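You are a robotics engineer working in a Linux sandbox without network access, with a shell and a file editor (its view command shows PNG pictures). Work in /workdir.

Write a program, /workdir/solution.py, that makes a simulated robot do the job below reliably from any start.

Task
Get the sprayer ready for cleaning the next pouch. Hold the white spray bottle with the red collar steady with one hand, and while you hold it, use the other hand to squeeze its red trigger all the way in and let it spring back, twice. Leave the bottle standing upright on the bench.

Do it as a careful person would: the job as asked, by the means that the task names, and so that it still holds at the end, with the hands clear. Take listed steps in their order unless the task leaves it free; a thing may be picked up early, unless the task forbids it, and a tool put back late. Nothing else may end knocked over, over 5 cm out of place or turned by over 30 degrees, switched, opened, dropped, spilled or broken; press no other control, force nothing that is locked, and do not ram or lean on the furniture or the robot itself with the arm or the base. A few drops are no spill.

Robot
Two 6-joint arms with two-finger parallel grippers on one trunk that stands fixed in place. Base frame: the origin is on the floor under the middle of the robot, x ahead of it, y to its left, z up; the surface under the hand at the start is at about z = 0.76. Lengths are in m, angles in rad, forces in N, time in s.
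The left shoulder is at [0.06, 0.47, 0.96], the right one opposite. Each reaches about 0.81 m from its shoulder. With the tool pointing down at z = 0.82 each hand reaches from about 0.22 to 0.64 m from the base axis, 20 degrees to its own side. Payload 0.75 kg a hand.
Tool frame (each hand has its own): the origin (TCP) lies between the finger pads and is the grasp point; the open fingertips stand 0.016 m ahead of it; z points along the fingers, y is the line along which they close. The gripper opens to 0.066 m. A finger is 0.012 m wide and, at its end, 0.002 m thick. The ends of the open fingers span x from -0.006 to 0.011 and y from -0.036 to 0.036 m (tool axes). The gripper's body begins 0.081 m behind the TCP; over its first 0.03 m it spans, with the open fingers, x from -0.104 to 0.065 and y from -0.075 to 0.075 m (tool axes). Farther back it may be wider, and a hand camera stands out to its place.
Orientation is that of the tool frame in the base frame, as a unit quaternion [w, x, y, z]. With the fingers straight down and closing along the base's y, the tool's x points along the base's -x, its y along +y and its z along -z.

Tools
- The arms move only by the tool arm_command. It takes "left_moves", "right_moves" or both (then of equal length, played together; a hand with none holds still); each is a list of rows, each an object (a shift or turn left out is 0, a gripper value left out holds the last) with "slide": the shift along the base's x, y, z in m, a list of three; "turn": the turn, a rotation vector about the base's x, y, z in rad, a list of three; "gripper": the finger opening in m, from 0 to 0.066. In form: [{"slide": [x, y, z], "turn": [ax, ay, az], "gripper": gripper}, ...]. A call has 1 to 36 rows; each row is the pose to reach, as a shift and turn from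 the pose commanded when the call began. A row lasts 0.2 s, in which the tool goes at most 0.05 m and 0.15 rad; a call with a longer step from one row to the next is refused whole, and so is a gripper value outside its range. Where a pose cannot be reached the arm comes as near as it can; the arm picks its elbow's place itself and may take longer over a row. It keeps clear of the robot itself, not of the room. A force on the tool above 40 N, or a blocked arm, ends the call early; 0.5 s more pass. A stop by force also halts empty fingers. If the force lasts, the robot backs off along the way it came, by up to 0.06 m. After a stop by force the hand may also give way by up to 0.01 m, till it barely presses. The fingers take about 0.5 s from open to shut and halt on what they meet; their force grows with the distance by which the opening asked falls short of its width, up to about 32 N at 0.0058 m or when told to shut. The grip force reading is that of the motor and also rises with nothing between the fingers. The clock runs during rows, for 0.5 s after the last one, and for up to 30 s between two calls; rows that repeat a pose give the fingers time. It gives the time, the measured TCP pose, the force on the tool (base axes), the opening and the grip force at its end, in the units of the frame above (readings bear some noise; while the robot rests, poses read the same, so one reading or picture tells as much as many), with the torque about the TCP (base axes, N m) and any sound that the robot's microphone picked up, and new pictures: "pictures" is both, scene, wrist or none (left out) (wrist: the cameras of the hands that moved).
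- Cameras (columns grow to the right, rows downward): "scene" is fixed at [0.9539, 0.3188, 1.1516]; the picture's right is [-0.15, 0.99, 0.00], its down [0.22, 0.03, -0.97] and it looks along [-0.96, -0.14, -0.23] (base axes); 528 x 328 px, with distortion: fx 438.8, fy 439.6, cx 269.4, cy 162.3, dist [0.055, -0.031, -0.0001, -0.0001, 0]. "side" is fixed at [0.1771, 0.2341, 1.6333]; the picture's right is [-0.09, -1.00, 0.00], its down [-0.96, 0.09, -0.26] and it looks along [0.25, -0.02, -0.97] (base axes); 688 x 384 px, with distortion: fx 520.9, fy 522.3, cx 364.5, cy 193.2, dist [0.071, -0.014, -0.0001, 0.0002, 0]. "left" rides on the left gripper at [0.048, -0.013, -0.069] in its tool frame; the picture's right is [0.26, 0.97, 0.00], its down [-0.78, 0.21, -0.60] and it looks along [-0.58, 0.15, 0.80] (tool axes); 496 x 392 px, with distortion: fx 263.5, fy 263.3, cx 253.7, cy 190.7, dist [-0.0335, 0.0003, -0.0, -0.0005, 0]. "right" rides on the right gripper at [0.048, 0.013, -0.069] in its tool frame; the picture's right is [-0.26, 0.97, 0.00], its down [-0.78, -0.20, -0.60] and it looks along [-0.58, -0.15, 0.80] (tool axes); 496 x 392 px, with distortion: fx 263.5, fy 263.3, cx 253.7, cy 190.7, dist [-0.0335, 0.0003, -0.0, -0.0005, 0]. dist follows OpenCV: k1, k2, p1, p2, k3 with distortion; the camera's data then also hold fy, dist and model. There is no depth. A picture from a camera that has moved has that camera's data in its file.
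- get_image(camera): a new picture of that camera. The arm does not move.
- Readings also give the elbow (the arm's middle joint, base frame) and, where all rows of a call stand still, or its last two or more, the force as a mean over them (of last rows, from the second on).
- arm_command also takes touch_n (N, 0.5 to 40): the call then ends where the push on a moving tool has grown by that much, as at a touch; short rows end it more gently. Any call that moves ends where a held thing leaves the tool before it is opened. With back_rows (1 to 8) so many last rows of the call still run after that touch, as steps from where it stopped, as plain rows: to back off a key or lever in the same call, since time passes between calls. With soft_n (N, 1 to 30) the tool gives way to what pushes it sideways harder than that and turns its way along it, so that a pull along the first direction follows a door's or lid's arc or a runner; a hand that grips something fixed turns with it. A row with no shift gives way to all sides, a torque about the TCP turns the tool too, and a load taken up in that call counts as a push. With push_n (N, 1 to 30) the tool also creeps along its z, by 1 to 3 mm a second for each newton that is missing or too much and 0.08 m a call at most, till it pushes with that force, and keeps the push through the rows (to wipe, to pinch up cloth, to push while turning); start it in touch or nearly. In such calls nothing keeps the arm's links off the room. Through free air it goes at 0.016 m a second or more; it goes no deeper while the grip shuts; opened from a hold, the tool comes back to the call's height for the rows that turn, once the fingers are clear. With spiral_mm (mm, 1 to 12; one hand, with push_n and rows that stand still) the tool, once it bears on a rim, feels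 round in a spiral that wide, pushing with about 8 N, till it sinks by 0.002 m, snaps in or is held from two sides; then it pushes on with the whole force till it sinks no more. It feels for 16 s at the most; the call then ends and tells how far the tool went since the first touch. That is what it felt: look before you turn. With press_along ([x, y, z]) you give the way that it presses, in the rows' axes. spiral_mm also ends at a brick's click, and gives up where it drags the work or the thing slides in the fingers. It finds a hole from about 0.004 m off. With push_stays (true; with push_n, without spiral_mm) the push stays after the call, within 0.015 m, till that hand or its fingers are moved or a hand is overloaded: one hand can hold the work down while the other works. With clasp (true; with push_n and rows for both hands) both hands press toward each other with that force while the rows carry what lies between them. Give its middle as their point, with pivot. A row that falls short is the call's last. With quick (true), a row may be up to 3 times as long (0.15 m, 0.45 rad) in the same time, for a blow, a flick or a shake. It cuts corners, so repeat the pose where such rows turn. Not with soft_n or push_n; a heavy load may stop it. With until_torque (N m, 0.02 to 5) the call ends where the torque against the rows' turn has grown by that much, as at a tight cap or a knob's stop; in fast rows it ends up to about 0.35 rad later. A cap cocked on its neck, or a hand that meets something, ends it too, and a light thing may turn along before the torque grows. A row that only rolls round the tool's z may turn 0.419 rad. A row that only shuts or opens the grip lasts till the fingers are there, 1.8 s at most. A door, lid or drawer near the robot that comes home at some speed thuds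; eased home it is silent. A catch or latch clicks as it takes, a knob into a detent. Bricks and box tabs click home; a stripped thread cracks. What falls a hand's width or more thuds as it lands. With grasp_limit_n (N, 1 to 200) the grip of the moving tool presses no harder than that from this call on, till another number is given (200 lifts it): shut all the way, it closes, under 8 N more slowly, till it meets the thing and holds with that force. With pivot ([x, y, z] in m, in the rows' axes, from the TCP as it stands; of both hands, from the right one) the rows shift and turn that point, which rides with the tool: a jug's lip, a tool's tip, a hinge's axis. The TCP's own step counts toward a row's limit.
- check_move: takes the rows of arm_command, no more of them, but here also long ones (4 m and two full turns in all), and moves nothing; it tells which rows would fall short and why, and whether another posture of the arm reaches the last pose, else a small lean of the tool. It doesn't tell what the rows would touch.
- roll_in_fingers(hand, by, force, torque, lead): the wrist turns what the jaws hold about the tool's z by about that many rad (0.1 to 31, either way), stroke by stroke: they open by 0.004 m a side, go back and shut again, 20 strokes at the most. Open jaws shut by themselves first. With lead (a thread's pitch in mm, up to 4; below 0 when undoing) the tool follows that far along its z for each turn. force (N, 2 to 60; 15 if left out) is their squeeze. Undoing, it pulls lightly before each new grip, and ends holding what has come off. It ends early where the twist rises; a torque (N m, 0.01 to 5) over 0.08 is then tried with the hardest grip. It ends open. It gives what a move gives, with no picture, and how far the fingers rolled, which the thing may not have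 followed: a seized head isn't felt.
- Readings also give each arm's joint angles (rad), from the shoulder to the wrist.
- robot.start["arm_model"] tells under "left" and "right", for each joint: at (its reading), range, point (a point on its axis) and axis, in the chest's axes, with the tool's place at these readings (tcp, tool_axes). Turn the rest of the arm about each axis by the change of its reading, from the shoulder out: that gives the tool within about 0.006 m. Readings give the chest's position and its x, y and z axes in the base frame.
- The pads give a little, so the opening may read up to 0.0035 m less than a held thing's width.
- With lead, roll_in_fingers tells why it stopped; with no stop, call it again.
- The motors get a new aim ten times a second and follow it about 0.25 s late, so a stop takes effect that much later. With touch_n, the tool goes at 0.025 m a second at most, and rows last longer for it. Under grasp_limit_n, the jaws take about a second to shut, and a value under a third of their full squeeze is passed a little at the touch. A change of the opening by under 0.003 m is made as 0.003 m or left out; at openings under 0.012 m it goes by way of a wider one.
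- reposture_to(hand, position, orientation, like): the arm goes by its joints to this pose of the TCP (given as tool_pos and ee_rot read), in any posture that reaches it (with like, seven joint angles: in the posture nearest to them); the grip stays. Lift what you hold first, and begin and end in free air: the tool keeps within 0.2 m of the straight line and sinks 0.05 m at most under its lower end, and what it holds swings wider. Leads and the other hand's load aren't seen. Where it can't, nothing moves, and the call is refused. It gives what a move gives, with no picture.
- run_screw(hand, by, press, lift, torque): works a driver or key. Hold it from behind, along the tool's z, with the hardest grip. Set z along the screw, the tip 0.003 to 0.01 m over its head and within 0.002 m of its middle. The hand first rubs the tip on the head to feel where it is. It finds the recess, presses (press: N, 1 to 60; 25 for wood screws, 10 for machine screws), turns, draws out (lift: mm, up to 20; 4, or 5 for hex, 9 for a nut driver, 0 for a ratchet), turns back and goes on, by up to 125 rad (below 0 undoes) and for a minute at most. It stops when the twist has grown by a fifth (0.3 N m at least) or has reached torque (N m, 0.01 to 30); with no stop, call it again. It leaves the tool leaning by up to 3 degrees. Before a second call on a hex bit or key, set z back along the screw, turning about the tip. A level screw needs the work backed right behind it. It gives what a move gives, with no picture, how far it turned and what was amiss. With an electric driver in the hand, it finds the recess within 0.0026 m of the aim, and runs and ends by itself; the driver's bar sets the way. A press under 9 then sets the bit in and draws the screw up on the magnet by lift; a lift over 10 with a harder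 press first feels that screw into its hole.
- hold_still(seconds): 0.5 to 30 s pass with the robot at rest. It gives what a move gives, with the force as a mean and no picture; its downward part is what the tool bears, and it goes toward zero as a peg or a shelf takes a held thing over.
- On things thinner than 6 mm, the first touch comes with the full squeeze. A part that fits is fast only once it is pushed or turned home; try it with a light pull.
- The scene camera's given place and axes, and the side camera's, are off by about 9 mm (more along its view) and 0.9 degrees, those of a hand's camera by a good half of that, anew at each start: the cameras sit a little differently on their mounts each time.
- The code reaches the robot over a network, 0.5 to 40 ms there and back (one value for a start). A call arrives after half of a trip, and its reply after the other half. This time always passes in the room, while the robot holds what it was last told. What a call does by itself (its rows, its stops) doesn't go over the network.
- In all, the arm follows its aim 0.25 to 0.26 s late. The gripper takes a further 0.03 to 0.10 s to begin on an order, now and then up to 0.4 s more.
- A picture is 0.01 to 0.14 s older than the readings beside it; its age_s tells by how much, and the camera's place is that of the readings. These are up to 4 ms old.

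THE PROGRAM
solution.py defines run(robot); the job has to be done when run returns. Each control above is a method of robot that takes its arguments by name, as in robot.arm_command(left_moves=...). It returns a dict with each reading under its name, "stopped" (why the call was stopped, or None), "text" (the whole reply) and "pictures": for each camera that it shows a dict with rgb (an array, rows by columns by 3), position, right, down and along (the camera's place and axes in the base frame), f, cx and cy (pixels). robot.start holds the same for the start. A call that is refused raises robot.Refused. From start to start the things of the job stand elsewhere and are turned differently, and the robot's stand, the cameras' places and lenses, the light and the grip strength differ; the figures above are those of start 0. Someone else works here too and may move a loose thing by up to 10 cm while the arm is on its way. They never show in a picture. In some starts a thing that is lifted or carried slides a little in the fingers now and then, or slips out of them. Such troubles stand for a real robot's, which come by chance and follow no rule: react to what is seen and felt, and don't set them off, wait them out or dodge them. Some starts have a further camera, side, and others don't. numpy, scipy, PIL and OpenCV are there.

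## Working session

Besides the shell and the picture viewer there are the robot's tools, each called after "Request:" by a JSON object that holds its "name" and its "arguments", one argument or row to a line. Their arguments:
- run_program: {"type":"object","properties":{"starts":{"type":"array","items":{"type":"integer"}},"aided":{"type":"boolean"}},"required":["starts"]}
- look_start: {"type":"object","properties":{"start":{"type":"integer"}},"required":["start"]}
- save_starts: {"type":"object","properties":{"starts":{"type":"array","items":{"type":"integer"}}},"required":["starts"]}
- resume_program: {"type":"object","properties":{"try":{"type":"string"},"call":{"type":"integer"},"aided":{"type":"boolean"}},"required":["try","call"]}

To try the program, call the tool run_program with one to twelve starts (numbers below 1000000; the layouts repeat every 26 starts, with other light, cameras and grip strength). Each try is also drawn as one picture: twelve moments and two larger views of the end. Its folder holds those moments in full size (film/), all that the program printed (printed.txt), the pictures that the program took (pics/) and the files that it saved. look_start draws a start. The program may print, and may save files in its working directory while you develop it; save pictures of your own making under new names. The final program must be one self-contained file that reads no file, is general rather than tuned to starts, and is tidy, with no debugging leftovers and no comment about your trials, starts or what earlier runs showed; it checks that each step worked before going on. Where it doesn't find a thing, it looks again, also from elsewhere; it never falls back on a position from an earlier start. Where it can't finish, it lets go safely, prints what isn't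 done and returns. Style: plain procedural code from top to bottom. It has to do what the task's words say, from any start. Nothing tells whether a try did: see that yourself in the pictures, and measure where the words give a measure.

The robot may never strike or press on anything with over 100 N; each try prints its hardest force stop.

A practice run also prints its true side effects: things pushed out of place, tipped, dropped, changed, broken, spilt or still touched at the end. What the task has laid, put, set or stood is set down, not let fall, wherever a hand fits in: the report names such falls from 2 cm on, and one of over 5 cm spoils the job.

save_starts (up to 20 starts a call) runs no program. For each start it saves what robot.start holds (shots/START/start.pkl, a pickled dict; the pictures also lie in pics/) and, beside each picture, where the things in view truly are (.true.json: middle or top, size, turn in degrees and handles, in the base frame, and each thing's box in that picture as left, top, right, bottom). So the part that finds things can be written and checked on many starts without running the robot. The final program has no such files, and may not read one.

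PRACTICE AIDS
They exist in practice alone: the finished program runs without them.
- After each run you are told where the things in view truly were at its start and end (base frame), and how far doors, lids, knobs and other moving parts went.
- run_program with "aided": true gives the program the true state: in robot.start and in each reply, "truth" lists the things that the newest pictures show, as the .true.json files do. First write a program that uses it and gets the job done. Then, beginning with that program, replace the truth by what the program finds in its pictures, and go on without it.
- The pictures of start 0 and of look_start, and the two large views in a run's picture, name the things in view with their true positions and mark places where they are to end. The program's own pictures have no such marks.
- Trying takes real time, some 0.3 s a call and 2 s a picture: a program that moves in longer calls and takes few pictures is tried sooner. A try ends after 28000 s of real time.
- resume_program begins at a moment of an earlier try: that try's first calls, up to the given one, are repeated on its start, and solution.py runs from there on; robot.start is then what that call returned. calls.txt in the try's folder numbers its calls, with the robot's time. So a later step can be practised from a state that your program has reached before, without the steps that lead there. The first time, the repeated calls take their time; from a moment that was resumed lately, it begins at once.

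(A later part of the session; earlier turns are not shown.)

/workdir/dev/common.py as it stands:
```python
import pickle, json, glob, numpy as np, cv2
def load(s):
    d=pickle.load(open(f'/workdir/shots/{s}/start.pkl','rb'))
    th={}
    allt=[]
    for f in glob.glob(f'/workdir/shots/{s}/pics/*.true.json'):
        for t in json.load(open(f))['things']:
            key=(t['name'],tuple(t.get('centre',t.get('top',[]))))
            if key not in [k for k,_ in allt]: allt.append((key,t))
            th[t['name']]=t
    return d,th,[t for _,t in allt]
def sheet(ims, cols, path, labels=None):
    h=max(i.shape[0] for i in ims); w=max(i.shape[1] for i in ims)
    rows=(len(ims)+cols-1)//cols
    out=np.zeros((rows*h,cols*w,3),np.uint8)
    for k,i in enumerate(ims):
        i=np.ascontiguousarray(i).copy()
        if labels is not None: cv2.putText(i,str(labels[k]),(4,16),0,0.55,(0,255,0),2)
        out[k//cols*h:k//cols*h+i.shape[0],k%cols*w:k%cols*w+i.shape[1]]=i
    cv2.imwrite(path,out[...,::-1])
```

View /tmp/a.png

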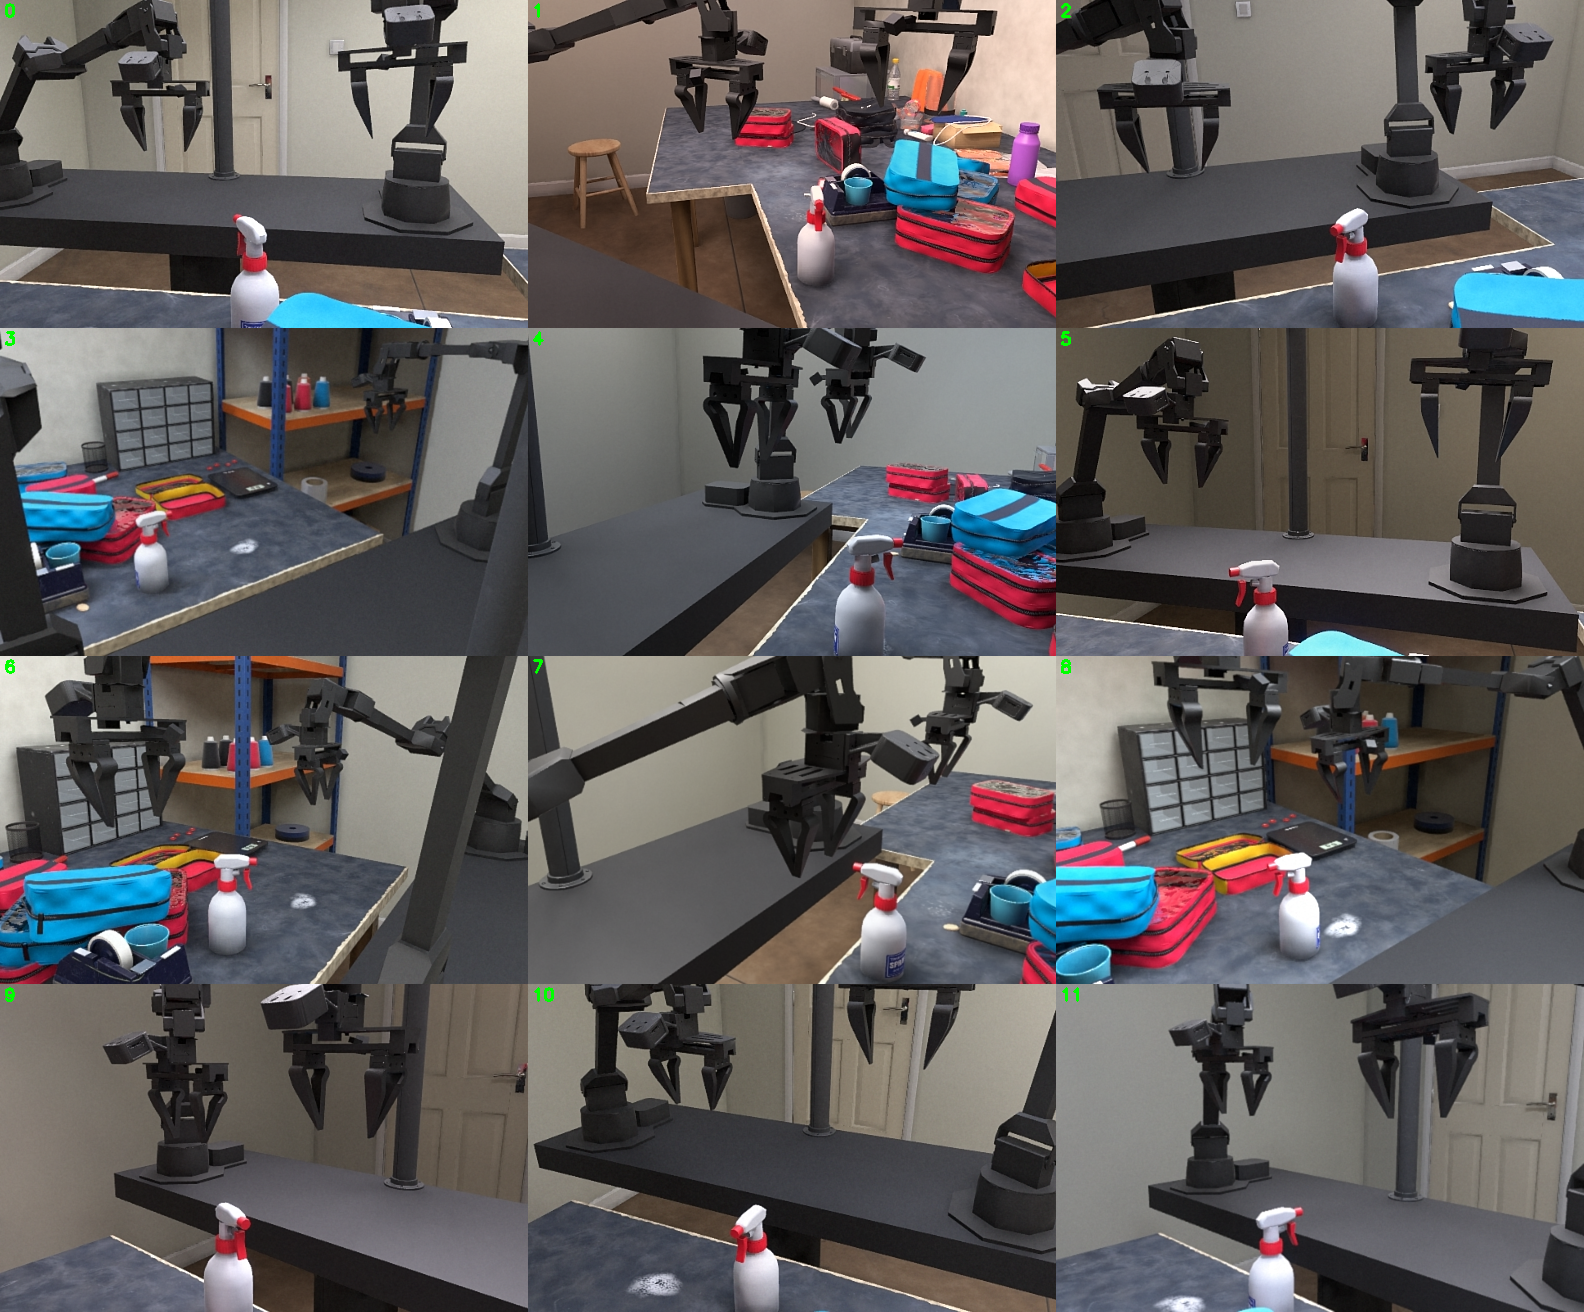

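View /tmp/b.png

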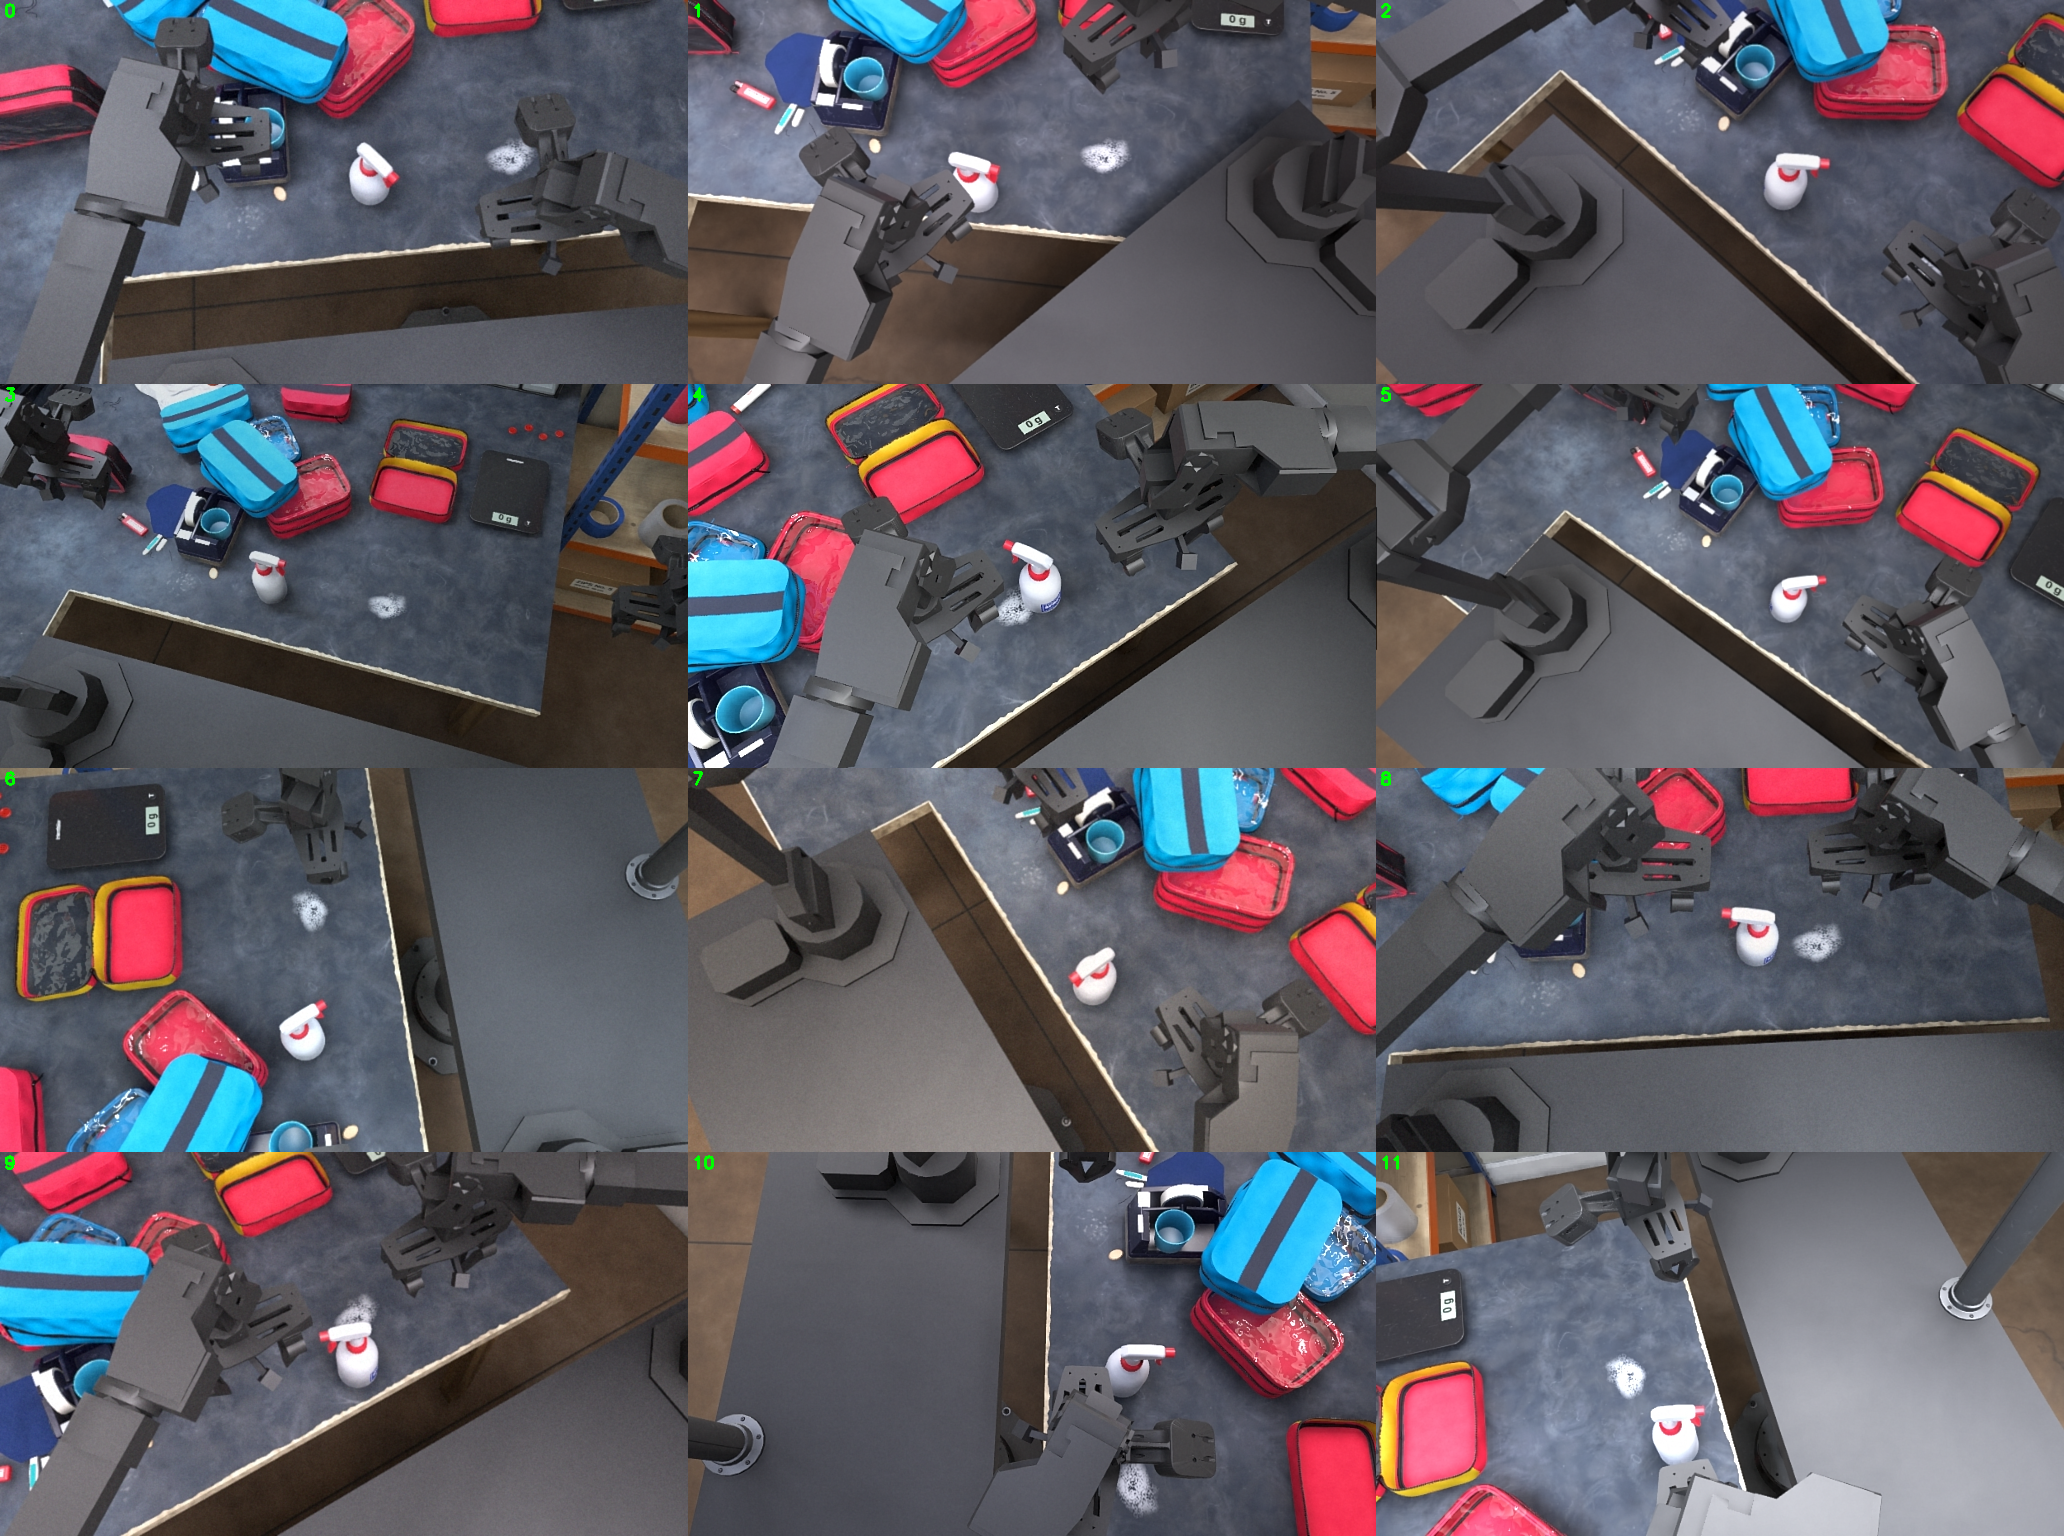

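```bash
cd /workdir/dev; cat >> common.py <<'E'
def project(cam,P):
    P=np.atleast_2d(np.asarray(P,float))-np.asarray(cam['position'])
    x=P@np.asarray(cam['right']);y=P@np.asarray(cam['down']);z=P@np.asarray(cam['along'])
    x=x/z;y=y/z
    k1,k2,p1,p2,k3=cam.get('dist',[0]*5)
    r2=x*x+y*y;g=1+k1*r2+k2*r2*r2+k3*r2**3
    xd=x*g+2*p1*x*y+p2*(r2+2*x*x);yd=y*g+p1*(r2+2*y*y)+2*p2*x*y
    return np.stack([cam['f']*xd+cam['cx'],cam.get('fy',cam['f'])*yd+cam['cy']],1)
E
python3 -c "
from common import *
ims=[];L=[]
for s in range(40):
    d,th,_=load(s)
    c=d['pictures']['scene'];b=th['spray bottle']
    p=np.array(b['centre']);p[2]=0.885
    v=p-c['position'];dist=np.linalg.norm(v)
    rel=(np.degrees(np.arctan2(v[1],v[0]))-b['yaw'])%360
    u=project(c,p)[0];w=0.075*c['f']/dist
    M=np.array([[150/w,0,150-u[0]*150/w],[0,150/w,150-u[1]*150/w]])
    if dist<0.72:
      ims.append(cv2.warpAffine(c['rgb'],M,(300,300),flags=cv2.INTER_CUBIC));L.append(f'{s} {rel:.0f} {dist:.2f}')
sheet(ims,6,'/tmp/a.png',L)
"
```

```text
(no output)
```

View /tmp/a.png

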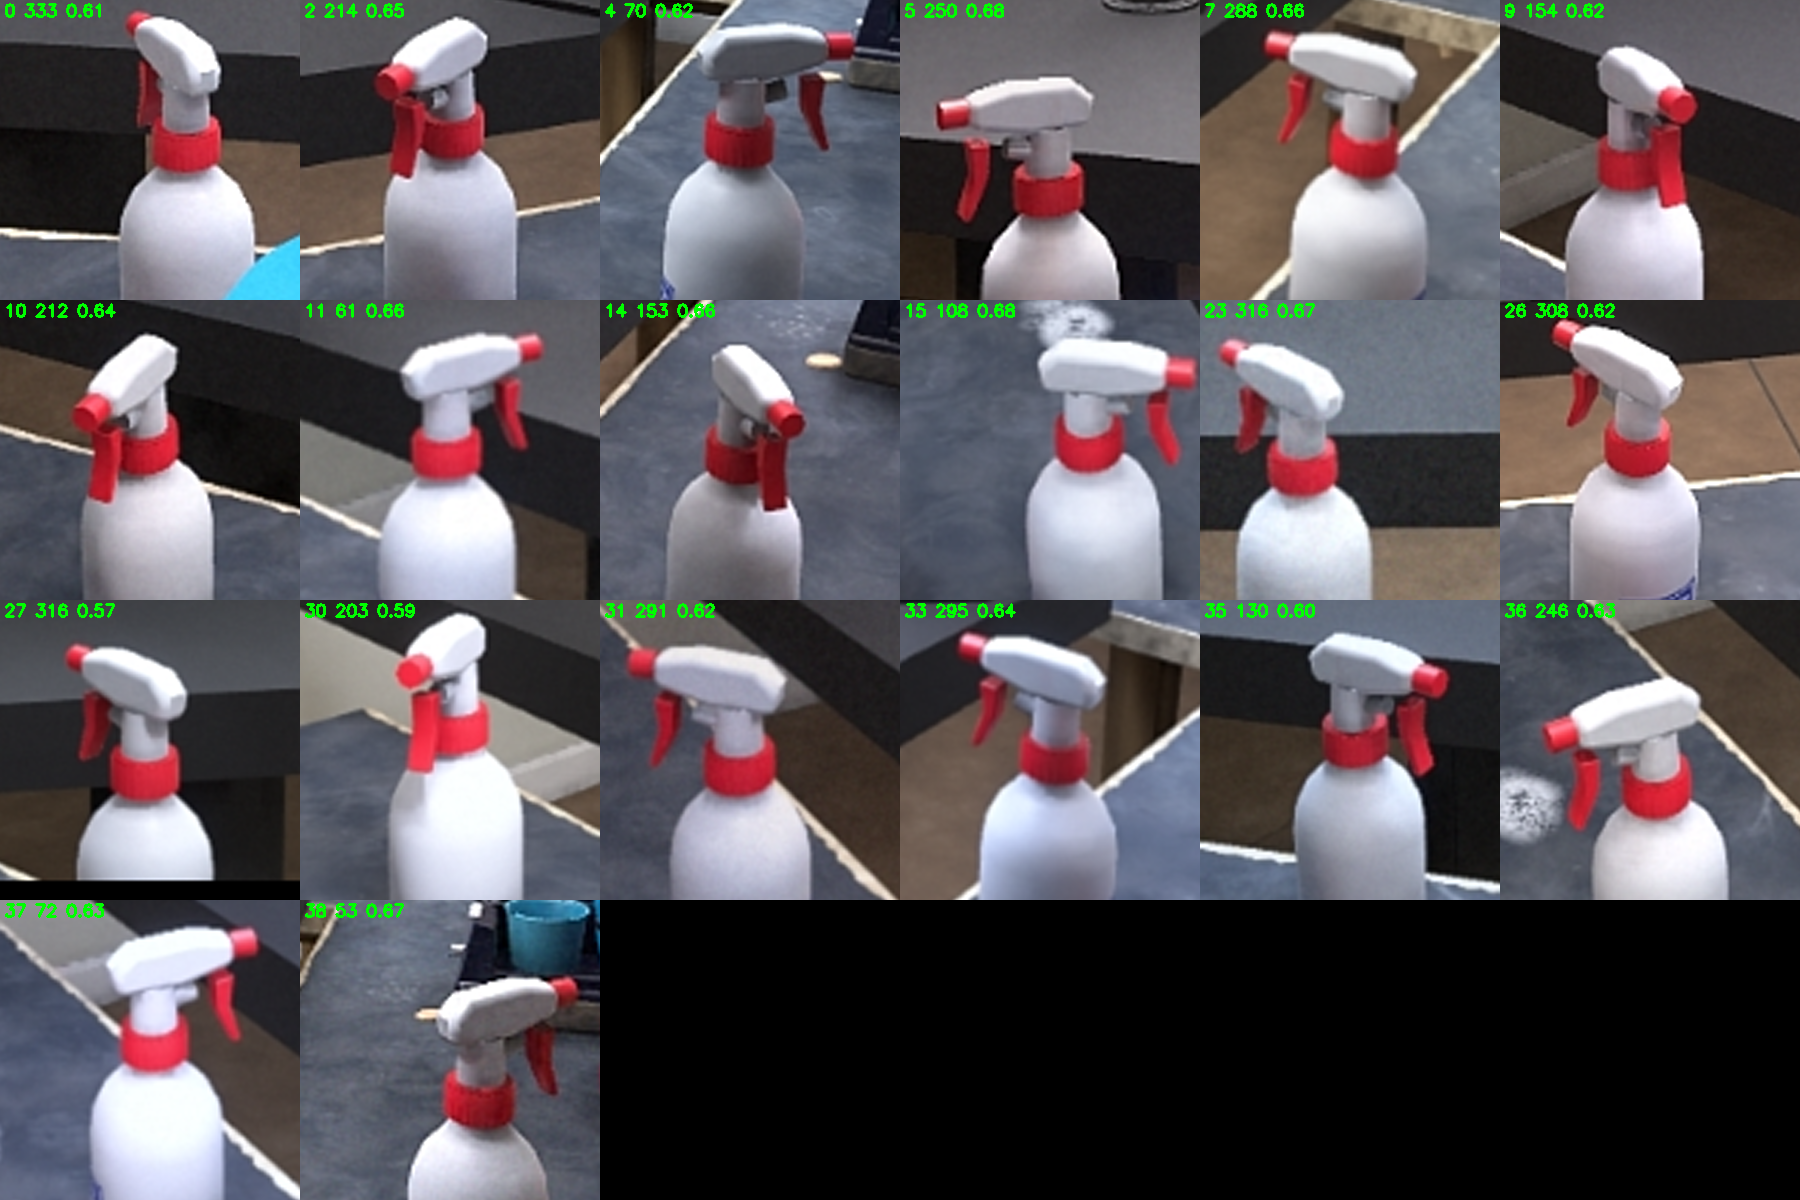

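```bash
cd /workdir/dev; python3 -c "
from common import *
ims=[]
S=380
def px(p): return (int((0.62-p[1])*S*0.85),int((0.85-p[0])*S*0.85))
for s in range(26):
    d,th,al=load(s)
    if s<14:
        al=al+load(s+26)[2]
    im=np.full((290,400,3),255,np.uint8)
    cv2.rectangle(im,(0,0),(399,289),(0,0,0),1)
    for t in sorted(al,key=lambda t:t.get('top_z',t.get('foot_top_z',[0,0])[1])):
        top=t.get('top_z',t.get('foot_top_z',[0,0])[1])
        if 'corners' in t: P=np.array(t['corners'])
        elif 'size' in t:
            a=np.radians(t['yaw']);u=np.array([np.cos(a),np.sin(a)]);v=np.array([-u[1],u[0]]);c=np.array(t['centre'][:2])
            P=np.array([c+i*u*t['size'][0]/2+j*v*t['size'][1]/2 for i,j in((1,1),(1,-1),(-1,-1),(-1,1))])
        else: continue
        col=(200,200,200) if top<0.785 else (120,200,120) if top<0.82 else (240,180,60) if top<0.86 else (230,60,60)
        cv2.fillPoly(im,[np.array([px(p) for p in P])],col)
    b=th['spray bottle']['centre']
    for y in(.47,-.47): cv2.line(im,px((.06,y)),px(b),(0,0,255),1)
    cv2.line(im,px((.17,.6)),px((.17,-.6)),(0,0,0),1)
    cv2.circle(im,px(th['spray trigger']['centre']),3,(0,0,0),-1)
    ims.append(im)
    dl=np.hypot(b[0]-.06,b[1]-.47);dr=np.hypot(b[0]-.06,b[1]+.47)
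    print(s,round(dl,3),round(dr,3),round(np.degrees(np.arctan2(b[1]-.47,b[0]-.06))),round(np.degrees(np.arctan2(b[1]+.47,b[0]-.06))),th['spray bottle']['yaw'])
sheet(ims,5,'/tmp/a.png',list(range(26)))
"
```

```text
0 0.448 0.761 -37 62 -141.0
1 0.664 0.502 -59 47 -145.0
2 0.363 0.772 -38 68 -54.0
3 0.439 0.768 -36 62 -92.0
4 0.57 0.58 -54 55 31.0
5 0.441 0.674 -49 65 -47.0
6 0.459 0.764 -36 61 -154.0
7 0.426 0.71 -44 65 -176.0
8 0.503 0.598 -55 62 81.0
9 0.556 0.556 -58 58 72.0
10 0.468 0.677 -47 62 -1.0
11 0.461 0.635 -53 64 168.0
12 0.617 0.522 -59 52 40.0
13 0.408 0.764 -37 65 170.0
14 0.552 0.573 -56 57 -46.0
15 0.373 0.758 -40 68 161.0
16 0.417 0.65 -54 68 -54.0
17 0.354 0.737 -44 70 -101.0
18 0.396 0.739 -42 66 130.0
19 0.622 0.499 -61 53 22.0
20 0.343 0.72 -49 72 67.0
21 0.5 0.62 -53 61 -152.0
22 0.609 0.68 -44 50 -33.0
23 0.348 0.72 -48 71 -134.0
24 0.45 0.605 -58 67 -179.0
25 0.481 0.623 -54 63 -48.0
```

View /tmp/a.png

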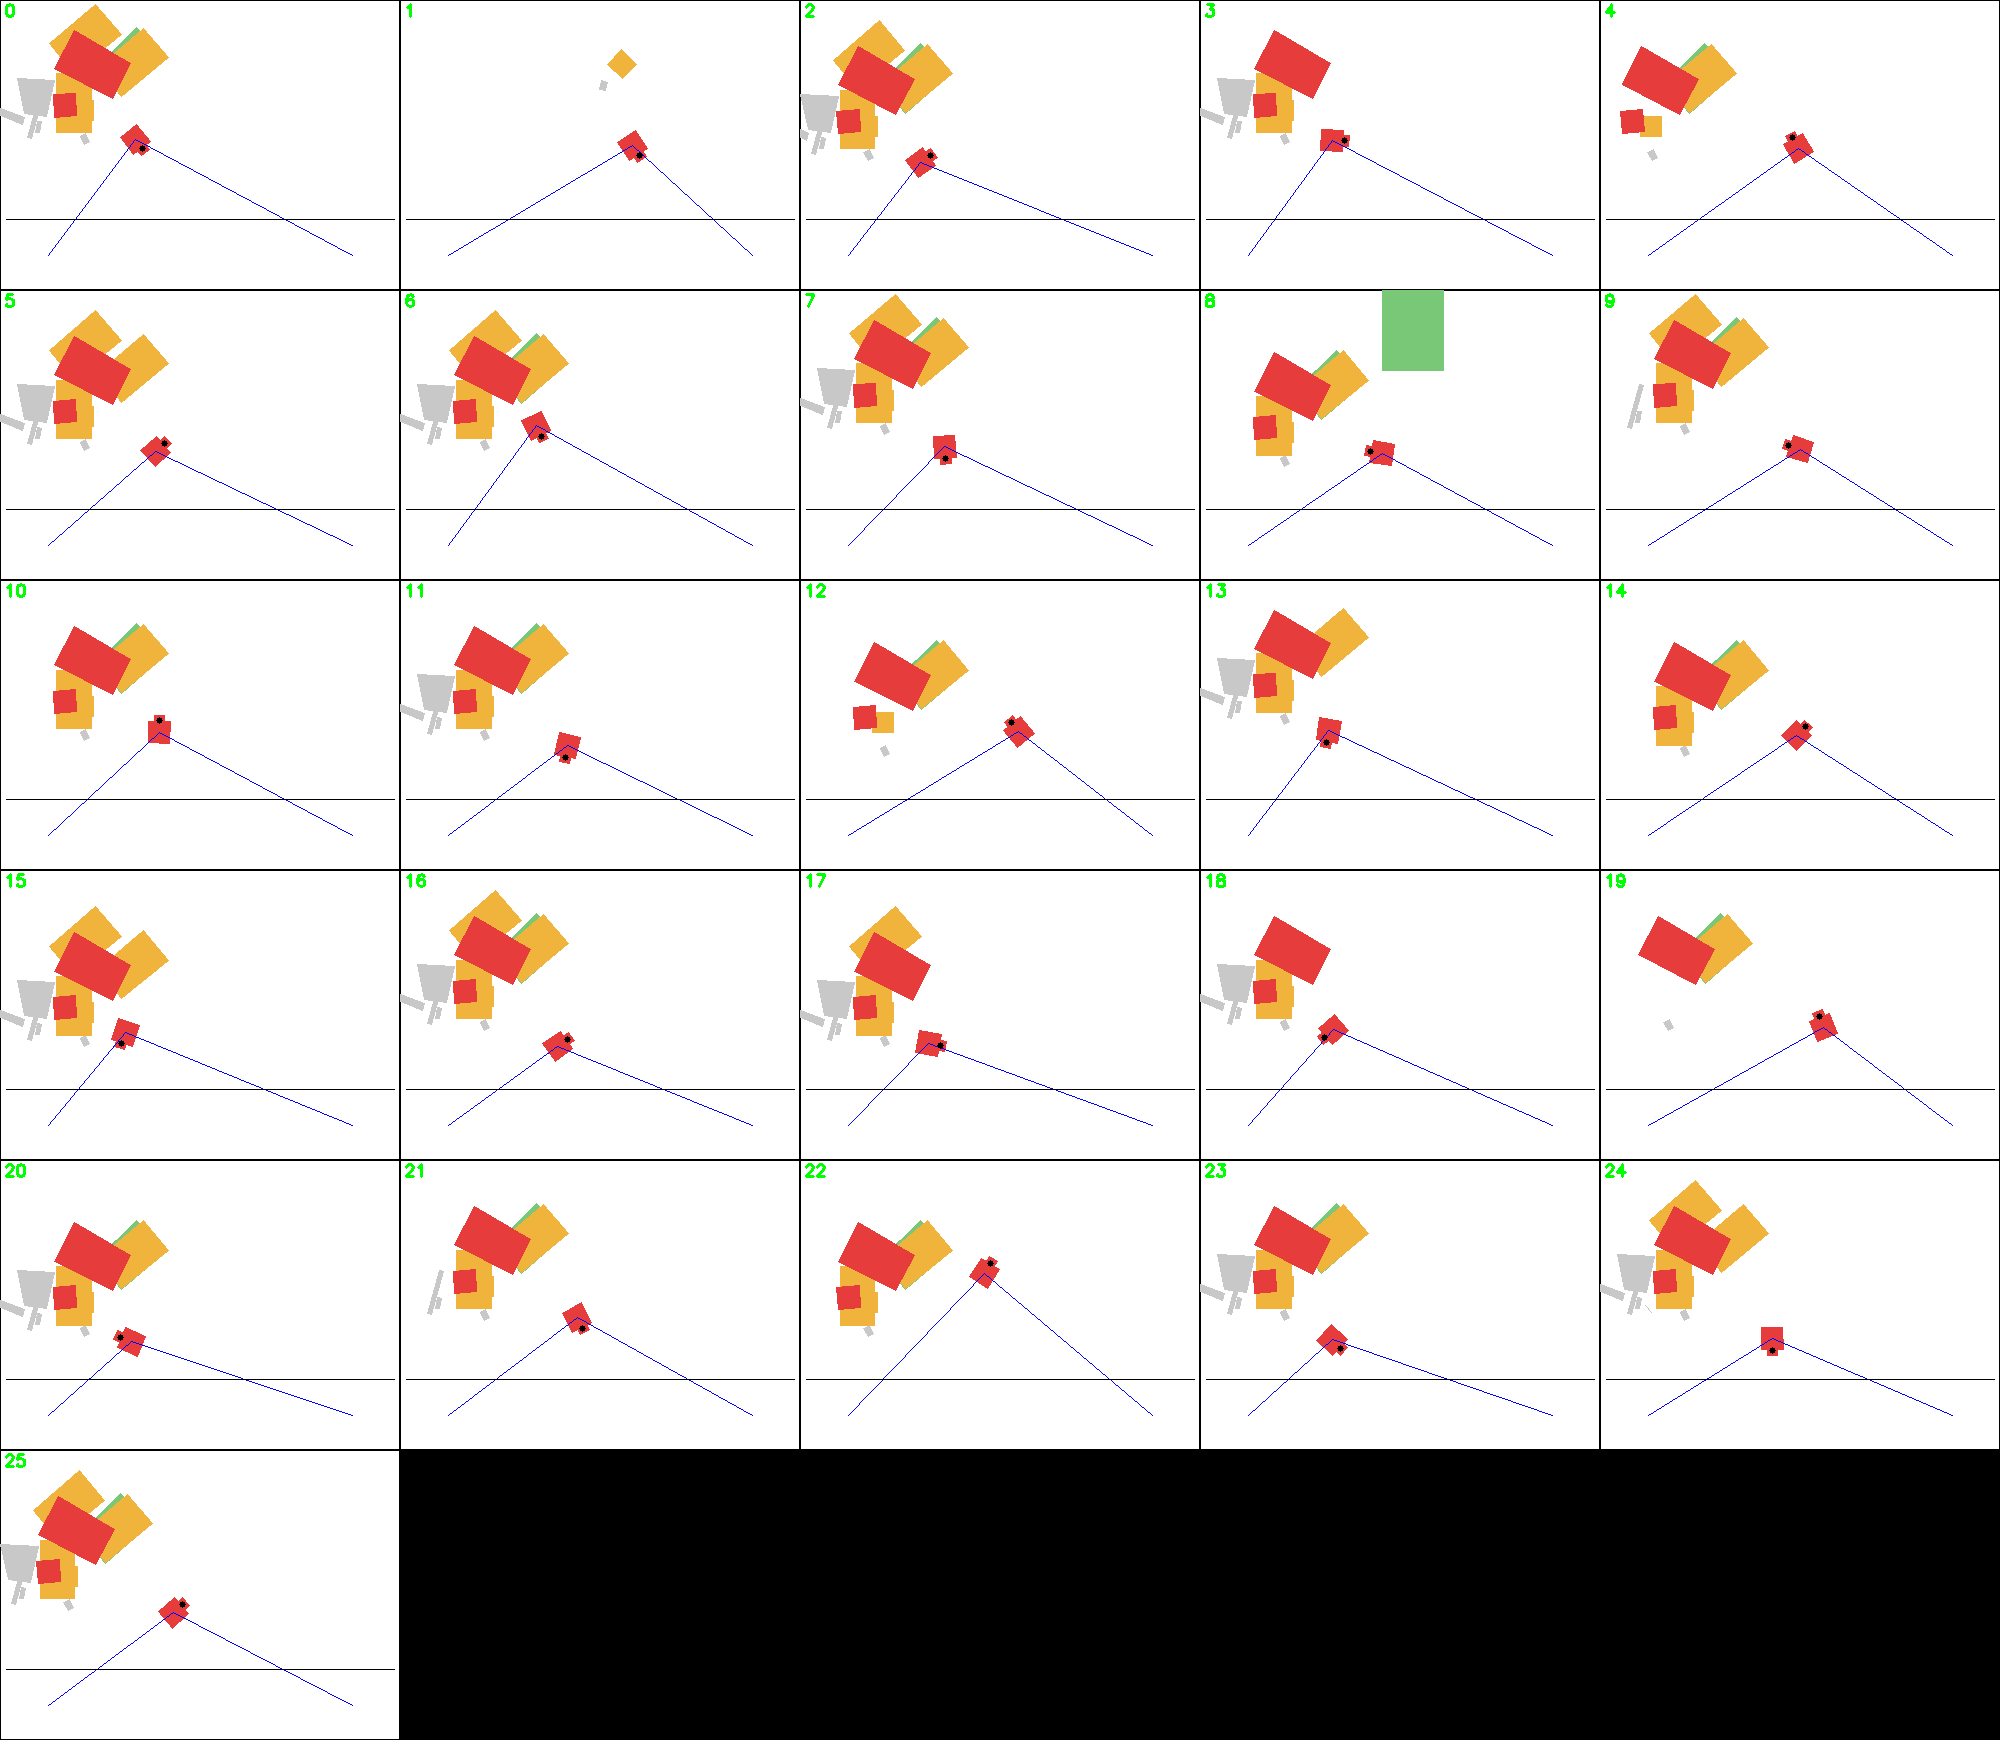

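```bash
cd /workdir; cat > dev/motion0.py <<'E'
import numpy as np, pickle
from scipy.spatial.transform import Rotation as Rot
LOG=[]
SH={'left':np.array([.06,.47]),'right':np.array([.06,-.47])}
CMD={}
def tool_R(az,pitch,roll):
    return (Rot.from_euler('z',az)*Rot.from_euler('y',np.pi/2+pitch)*Rot.from_euler('z',roll))
def read(r,h):
    q=r[h+'_ee_rot'];return np.array(r[h+'_tool_pos']),Rot.from_quat([q[1],q[2],q[3],q[0]])
def cyl(h,p,pitch,roll=0):
    d=np.asarray(p)[:2]-SH[h];return np.array([np.arctan2(d[1],d[0]),np.hypot(*d),p[2],pitch,roll])
def pose(h,c):
    return np.array([*(SH[h]+c[1]*np.array([np.cos(c[0]),np.sin(c[0])])),c[2]]),tool_R(c[0],c[3],c[4])
def init(robot):
    for h in SH:
        p,R=read(robot.start,h);j=robot.start[h+'_joint angles']
        c=cyl(h,p,j[1]+j[3]+j[5]-np.pi/2)
        c[4]=(tool_R(c[0],c[3],0).inv()*R).as_rotvec()[2]
        CMD[h]=c
def go(robot,goals,grip={},step=.03,turn=.12,hold=0,tag='',**kw):
    n=1
    for h,c in goals.items():
        d=np.abs(c-CMD[h])
        n=max(n,int(np.ceil(max(np.linalg.norm([d[0]*max(c[1],CMD[h][1]),d[1],d[2]])/step,np.hypot(d[0]+d[4],d[3])/turn))))
    a={}
    for h,c in goals.items():
        p0,R0=pose(h,CMD[h]);rows=[]
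        for i in range(1,n+1+hold):
            p,R=pose(h,CMD[h]+(c-CMD[h])*min(1,i/n))
            row={'slide':(p-p0).tolist(),'turn':(R*R0.inv()).as_rotvec().tolist()}
            if h in grip: row['gripper']=grip[h]
            rows.append(row)
        a[h+'_moves']=rows;CMD[h]=c.copy()
    r=robot.arm_command(**a,**kw)
    LOG.append((tag,r))
    for h,c in goals.items():
        p,R=read(r,h);pc,Rc=pose(h,c)
        print(len(LOG)-1,tag,h,'t',r['time'],'err',np.round((p-pc)*1000,1),np.round(np.degrees((Rc.inv()*R).as_rotvec()),1),'F',r[h+'_ft_force'],'w',r[h+'_grip_width'],r[h+'_grasp_force'],r[h+'_joint angles'],r['stopped'])
    for t in r.get('truth',[]):
        if t['name']=='spray bottle': print('    bottle',t['centre'],t['yaw'],t['tilt'])
        if t['name']=='spray trigger': print('    trigger',t['now'])
    return r
def save():
    pickle.dump([(t,dict(r)) for t,r in LOG],open('log.pkl','wb'))
E
cat dev/motion0.py > solution.py; cat >> solution.py <<'E'
def run(robot):
    init(robot)
    b=[t for t in robot.start['truth'] if t['name']=='spray bottle'][0]
    B=np.array(b['centre']);yaw=np.radians(b['yaw']);u=np.array([np.cos(yaw),np.sin(yaw),0])
    S=B+0.015*u;S[2]=0.897
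    H=B.copy();H[2]=0.83
    cs=cyl('left',S,np.radians(10));ch=cyl('right',H,np.radians(25))
    def off(c,r,z=0): return c+np.array([0,-r,z,0,0])
    r=go(robot,{'left':off(cs,.16,.12),'right':off(ch,.18,.18)},pictures='both')
    print(r['text'])
    go(robot,{'left':off(cs,.12,0),'right':off(ch,.14,0.02)},pictures='both',hold=2)
    go(robot,{'left':off(cs,.06,0),'right':off(ch,.10,0.01)},pictures='both',hold=2)
    go(robot,{'left':off(cs,.04,0.01),'right':off(ch,.07,0.01)},pictures='both',hold=2)
    go(robot,{'left':off(cs,.05,-0.0)+np.array([0,0,0,.45,0])},pictures='both',hold=2)
    go(robot,{'left':off(cs,.05,0.09)+np.array([0,0,0,.9,0])},pictures='wrist',hold=2)
    go(robot,{'left':off(cs,.0,0.09)+np.array([0,0,0,1.4,0])},pictures='wrist',hold=2)
    go(robot,{'left':off(cs,.0,0.09)+np.array([0,0,0,1.4,-1.5])},pictures='both',hold=2)
    save()
E
```

```text
(no output)
```

Request:
{"name": "run_program", "arguments": {
  "starts": [4],
  "aided": true
}}

```text
start 4: the program ran to its end; ended at 14 s after 8 calls; force stops 0; side effects: none; picture: runs/003_start4/film.png
truly, at the start (base frame, m): spray bottle middle [0.391, 0.006, 0.823], turned 31.0 degrees; spray trigger middle [0.423, 0.025, 0.895], turned to -0.0 degrees (shut 0.0, open 20.0); spray head middle [0.404, 0.014, 0.912], turned 31.0 degrees; teal plastic cup middle [0.458, 0.462, 0.831], turned -90.0 degrees; slim red pouch middle [0.607, 0.308, 0.818]; wooden toggle middle [0.371, 0.457, 0.762], turned -152.0 degrees; deep teal pouch middle [0.598, 0.432, 0.87]; slim red pouch middle [0.607, 0.308, 0.779]; tape roll on its spool middle [0.474, 0.519, 0.842], turned 94.0 degrees
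truly, at the end (base frame, m): spray bottle middle [0.391, 0.006, 0.823], turned 31.0 degrees; spray trigger middle [0.423, 0.025, 0.895], turned to -0.0 degrees (shut 0.0, open 20.0); spray head middle [0.404, 0.014, 0.912], turned 31.0 degrees; kitchen scale tare button middle [0.684, -0.225, 0.779], slid to -0.0 (shut 0.0, open 0.002); slim red pouch middle [0.607, 0.308, 0.818]
truly, parts that move: spray trigger turns from 0 (shut) to 20 (open) degrees: -0 at the start, -0 to -0 on the way, -0 at the end; kitchen scale tare button slides from 0 (shut) to 2 (open) mm: -0 at the start, -0 to -0 on the way, -0 at the end
roached as far as the arm can: row 12 (row 12: the arm can't take that pose from this posture; short by 0.002 m and 0.052 rad)
right_tool_pos: [0.2859, -0.1299, 1.0159]
right_ee_rot: [0.352, -0.344, 0.834, 0.248]
right_ft_force: [6.9, 11.4, 2.5]
right_moment: [-0.3, 0.18, 0.04]
right_grip_width: 0.066
right_grasp_force: 0.1
right_joint angles: [0.97, -0.262, 0.0, 2.258, 0.106, 0.258, 0.096]
right_elbow: [0.0479, -0.4869, 1.2649]
left joints allow a turn about the tool's z of: [3.316, -4.189]
right joints allow a turn about the tool's z of: [2.967, -3.142]
chest position: [-0.0, -0.0001, 0.96]
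chest axes: [[1.0, 0.0, 0.0], [0.0, 1.0, 0.0], [0.0, 0.0, 1.0]]
1  left t 3.9 err [-21.2  35.1 127.1] [ -2.4  19.2 -12. ] F [7.5, -8.4, 3.7] w 0.066 0.0 [0.911, -0.286, 0.0, 2.353, 0.363, 0.019, -0.159] None
1  right t 3.9 err [-21.5 -17.9 150.1] [-0.5 12.5 11.5] F [1.4, 2.0, 7.1] w 0.066 0.0 [0.969, -0.223, 0.0, 2.295, 0.162, 0.155, 0.04] None
    bottle [0.391, 0.006, 0.823] 31.0 0
    trigger -0.0
2  left t 5.5 err [-24.3  39.  128. ] [ -2.4  18.8 -12. ] F [-9.4, 10.5, -1.8] w 0.066 0.1 [0.915, -0.106, 0.0, 2.175, 0.38, 0.009, -0.175] None
2  right t 5.5 err [-23.8 -20.6 142.9] [-0.5 13.5 11.6] F [-8.3, -10.0, 0.0] w 0.066 0.1 [0.967, -0.075, 0.0, 2.196, 0.237, 0.124, -0.035] None
    bottle [0.391, 0.006, 0.823] 31.0 0
    trigger -0.0
3  left t 6.7 err [-25.1  37.7 128.3] [ -1.7  18.5 -11.9] F [-10.6, 10.9, -3.3] w 0.066 0.1 [0.915, -0.061, 0.0, 2.087, 0.286, 0.047, -0.086] None
3  right t 6.7 err [-23.7 -20.9 143. ] [-0.6 13.2 11.4] F [-7.6, -10.5, -2.5] w 0.066 0.1 [0.967, 0.014, 0.0, 2.091, 0.215, 0.133, -0.014] None
    bottle [0.391, 0.006, 0.823] 31.0 0
    trigger -0.0
4  left t 8.4 err [-25.8  38.3 129. ] [ -1.8  18.9 -11.8] F [-9.4, 12.3, -5.4] w 0.066 0.1 [0.916, 0.028, 0.0, 1.777, 0.012, 0.723, 0.19] None
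    bottle [0.391, 0.006, 0.823] 31.0 0
    trigger -0.0
5  left t 10.2 err [-21.8  37.4 129.3] [ -2.1  18.7 -11.7] F [-13.8, 21.1, -16.5] w 0.066 0.0 [0.915, 0.353, 0.0, 0.906, 0.0, 1.716, 0.195] None
    bottle [0.391, 0.006, 0.823] 31.0 0
    trigger -0.0
6  left t 11.2 err [-40.5  63.  126.5] [  0.2  -1.6 -12.1] F [-6.6, 8.8, -6.6] w 0.066 0.1 [0.913, 0.724, 0.0, 0.251, 0.003, 2.142, 0.202] None
    bottle [0.391, 0.006, 0.823] 31.0 0
    trigger -0.0
7  left t 13.8 err [-40.4  61.8 110.3] [-1.8 -1.5 14.8] F [2.9, -2.4, -5.2] w 0.066 0.0 [0.927, 0.787, 0.0, 0.192, -0.035, 2.192, 1.223] None
    bottle [0.391, 0.006, 0.823] 31.0 0
    trigger -0.0
```

```bash
cd /workdir; ls runs/003_start4 runs/003_start4/*/; head -c 2600 runs/003_start4/printed.txt; cat runs/003_start4/calls.txt
```

```text
runs/003_start4:
calls.txt
film
film.png
log.pkl
pics
printed.txt
solution.py

runs/003_start4/film/:
00_0s.png
01_3s.png
02_3s.png
03_4s.png
04_5s.png
05_5s.png
06_7s.png
07_7s.png
08_8s.png
09_14s.png
10_14s.png
11_14s.png

runs/003_start4/pics/:
000_left.json
000_left.png
000_right.json
000_right.png
000_scene.json
000_scene.png
000_side.json
000_side.png
001_left.json
001_left.png
001_right.json
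001_right.png
001_scene.json
001_scene.png
002_left.json
002_left.png
002_right.json
002_right.png
002_scene.json
002_scene.png
003_left.json
003_left.png
003_right.json
003_right.png
003_scene.json
003_scene.png
004_left.json
004_left.png
004_right.json
004_right.png
004_scene.json
004_scene.png
005_left.json
005_left.png
005_scene.json
005_scene.png
006_left.json
006_left.png
007_left.json
007_left.png
008_left.json
008_left.png
008_scene.json
008_scene.png
0  left t 3.2 err [2.9 3.9 6.3] [ -2.3  19.7 -11.6] F [9.5, -12.8, 1.5] w 0.066 0.1 [0.909, -0.286, 0.0, 2.351, 0.328, 0.028, -0.131] None
0  right t 3.2 err [-2.3 11.9  5.9] [-0.5 14.1 11.4] F [6.9, 11.4, 2.5] w 0.066 0.1 [0.97, -0.262, 0.0, 2.258, 0.106, 0.258, 0.096] None
    bottle [0.391, 0.006, 0.823] 31.0 0
    trigger -0.0
time: 3.2
left_tool_pos: [0.3105, 0.1454, 1.0233]
left_ee_rot: [0.425, 0.304, 0.81, -0.267]
left_ft_force: [9.5, -12.8, 1.5]
left_moment: [0.3, 0.26, -0.12]
left_grip_width: 0.066
left_grasp_force: 0.1
left_joint angles: [0.909, -0.286, 0.0, 2.351, 0.328, 0.028, -0.131]
left_elbow: [0.0429, 0.4918, 1.265]
left hand out of reach, approached as far as the arm can: row 12 (row 12: the arm can't take that pose from this posture; short by 0.002 m and 0.052 rad)
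right_tool_pos: [0.2859, -0.1299, 1.0159]
right_ee_rot: [0.352, -0.344, 0.834, 0.248]
right_ft_force: [6.9, 11.4, 2.5]
right_moment: [-0.3, 0.18, 0.04]
right_grip_width: 0.066
right_grasp_force: 0.1
right_joint angles: [0.97, -0.262, 0.0, 2.258, 0.106, 0.258, 0.096]
right_elbow: [0.0479, -0.4869, 1.2649]
left joints allow a turn about the tool's z of: [3.316, -4.189]
right joints allow a turn about the tool's z of: [2.967, -3.142]
chest position: [-0.0, -0.0001, 0.96]
chest axes: [[1.0, 0.0, 0.0], [0.0, 1.0, 0.0], [0.0, 0.0, 1.0]]
1  left t 3.9 err [-21.2  35.1 127.1] [ -2.4  19.2 -12. ] F [7.5, -8.4, 3.7] w 0.066 0.0 [0.911, -0.286, 0.0, 2.353, 0.363, 0.019, -0.159] None
1  right t 3.9 err [-21.5 -17.9 150.1] [-0.5 12.5 11.5] F [1.4, 2.0, 7.1] w 0.066 0.0 [0.969, -0.223, 0.0, 2.295, 0.162, 0.155, 0.04] None
    bottle [0.391, 0.006, 0.823] 31.0 0
    trigger -0.0
2  left t 5.5 err [-24.3  39.  128. ] [ -2.4  18.8 -12. ] F [-9.4, 10.5, -1.8] w 0.066 0.1 [0.915, -0.106, 0.0, 2.175, 0.38, 0.009, -0.175] None
2  right t 5.5 err [-23.8 -20.6 142.9] [-0.5 13.5 11.6] F [-8.3, -10.0, 0.0] w 0.066 0.1 [0.967, -0.075, 0.0, 2.196, 0.237, 0.124, -0.035] None
    bottle [0.391, 0.006, 0.823] 31.0 0
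    trigger -0.0
3  left t 6.7 err [-25.1  37.7 128.3] [ -1.7  18.5 -11.9] F [-10.6, 10.9, -3.3] w 0.066 0.1 [0.915, -0.061, 0.0, 2.087, 0.286, 0.047, -0.086] None
3  right t 6.7 err [-23.7 -20.9 143. ] [-0.6 13.2 11.4] F [-7.6, -10.5, -2.5] w 0.066 0.1 [0.967, 0.014, 0.0, 2.091, 0.215, 0.133, -0.014] None
    bottle [0.391, 0.006, 0.823] 31.0 0
    trigger -0.0
4  left t 8.4 err [-25.8  38.3 129. ] [ -1.8  18.9 -11.8] F [-9.4, 12.3, -5.4] w 0.066 0.1 [0.916, 0.028, 0.0, 1.777, 0.012, 0.723, 0.19] None
    bottle [0.391, 0.006, 0.823] 31.0 0
    trigger -0.0
5  left t 10.2 err [-21.8  37.4 1291 3.2 s arm_command
2 3.9 s arm_command
3 5.5 s arm_command
4 6.7 s arm_command
5 8.4 s arm_command
6 10.2 s arm_command
7 11.2 s arm_command
8 13.8 s arm_command
```

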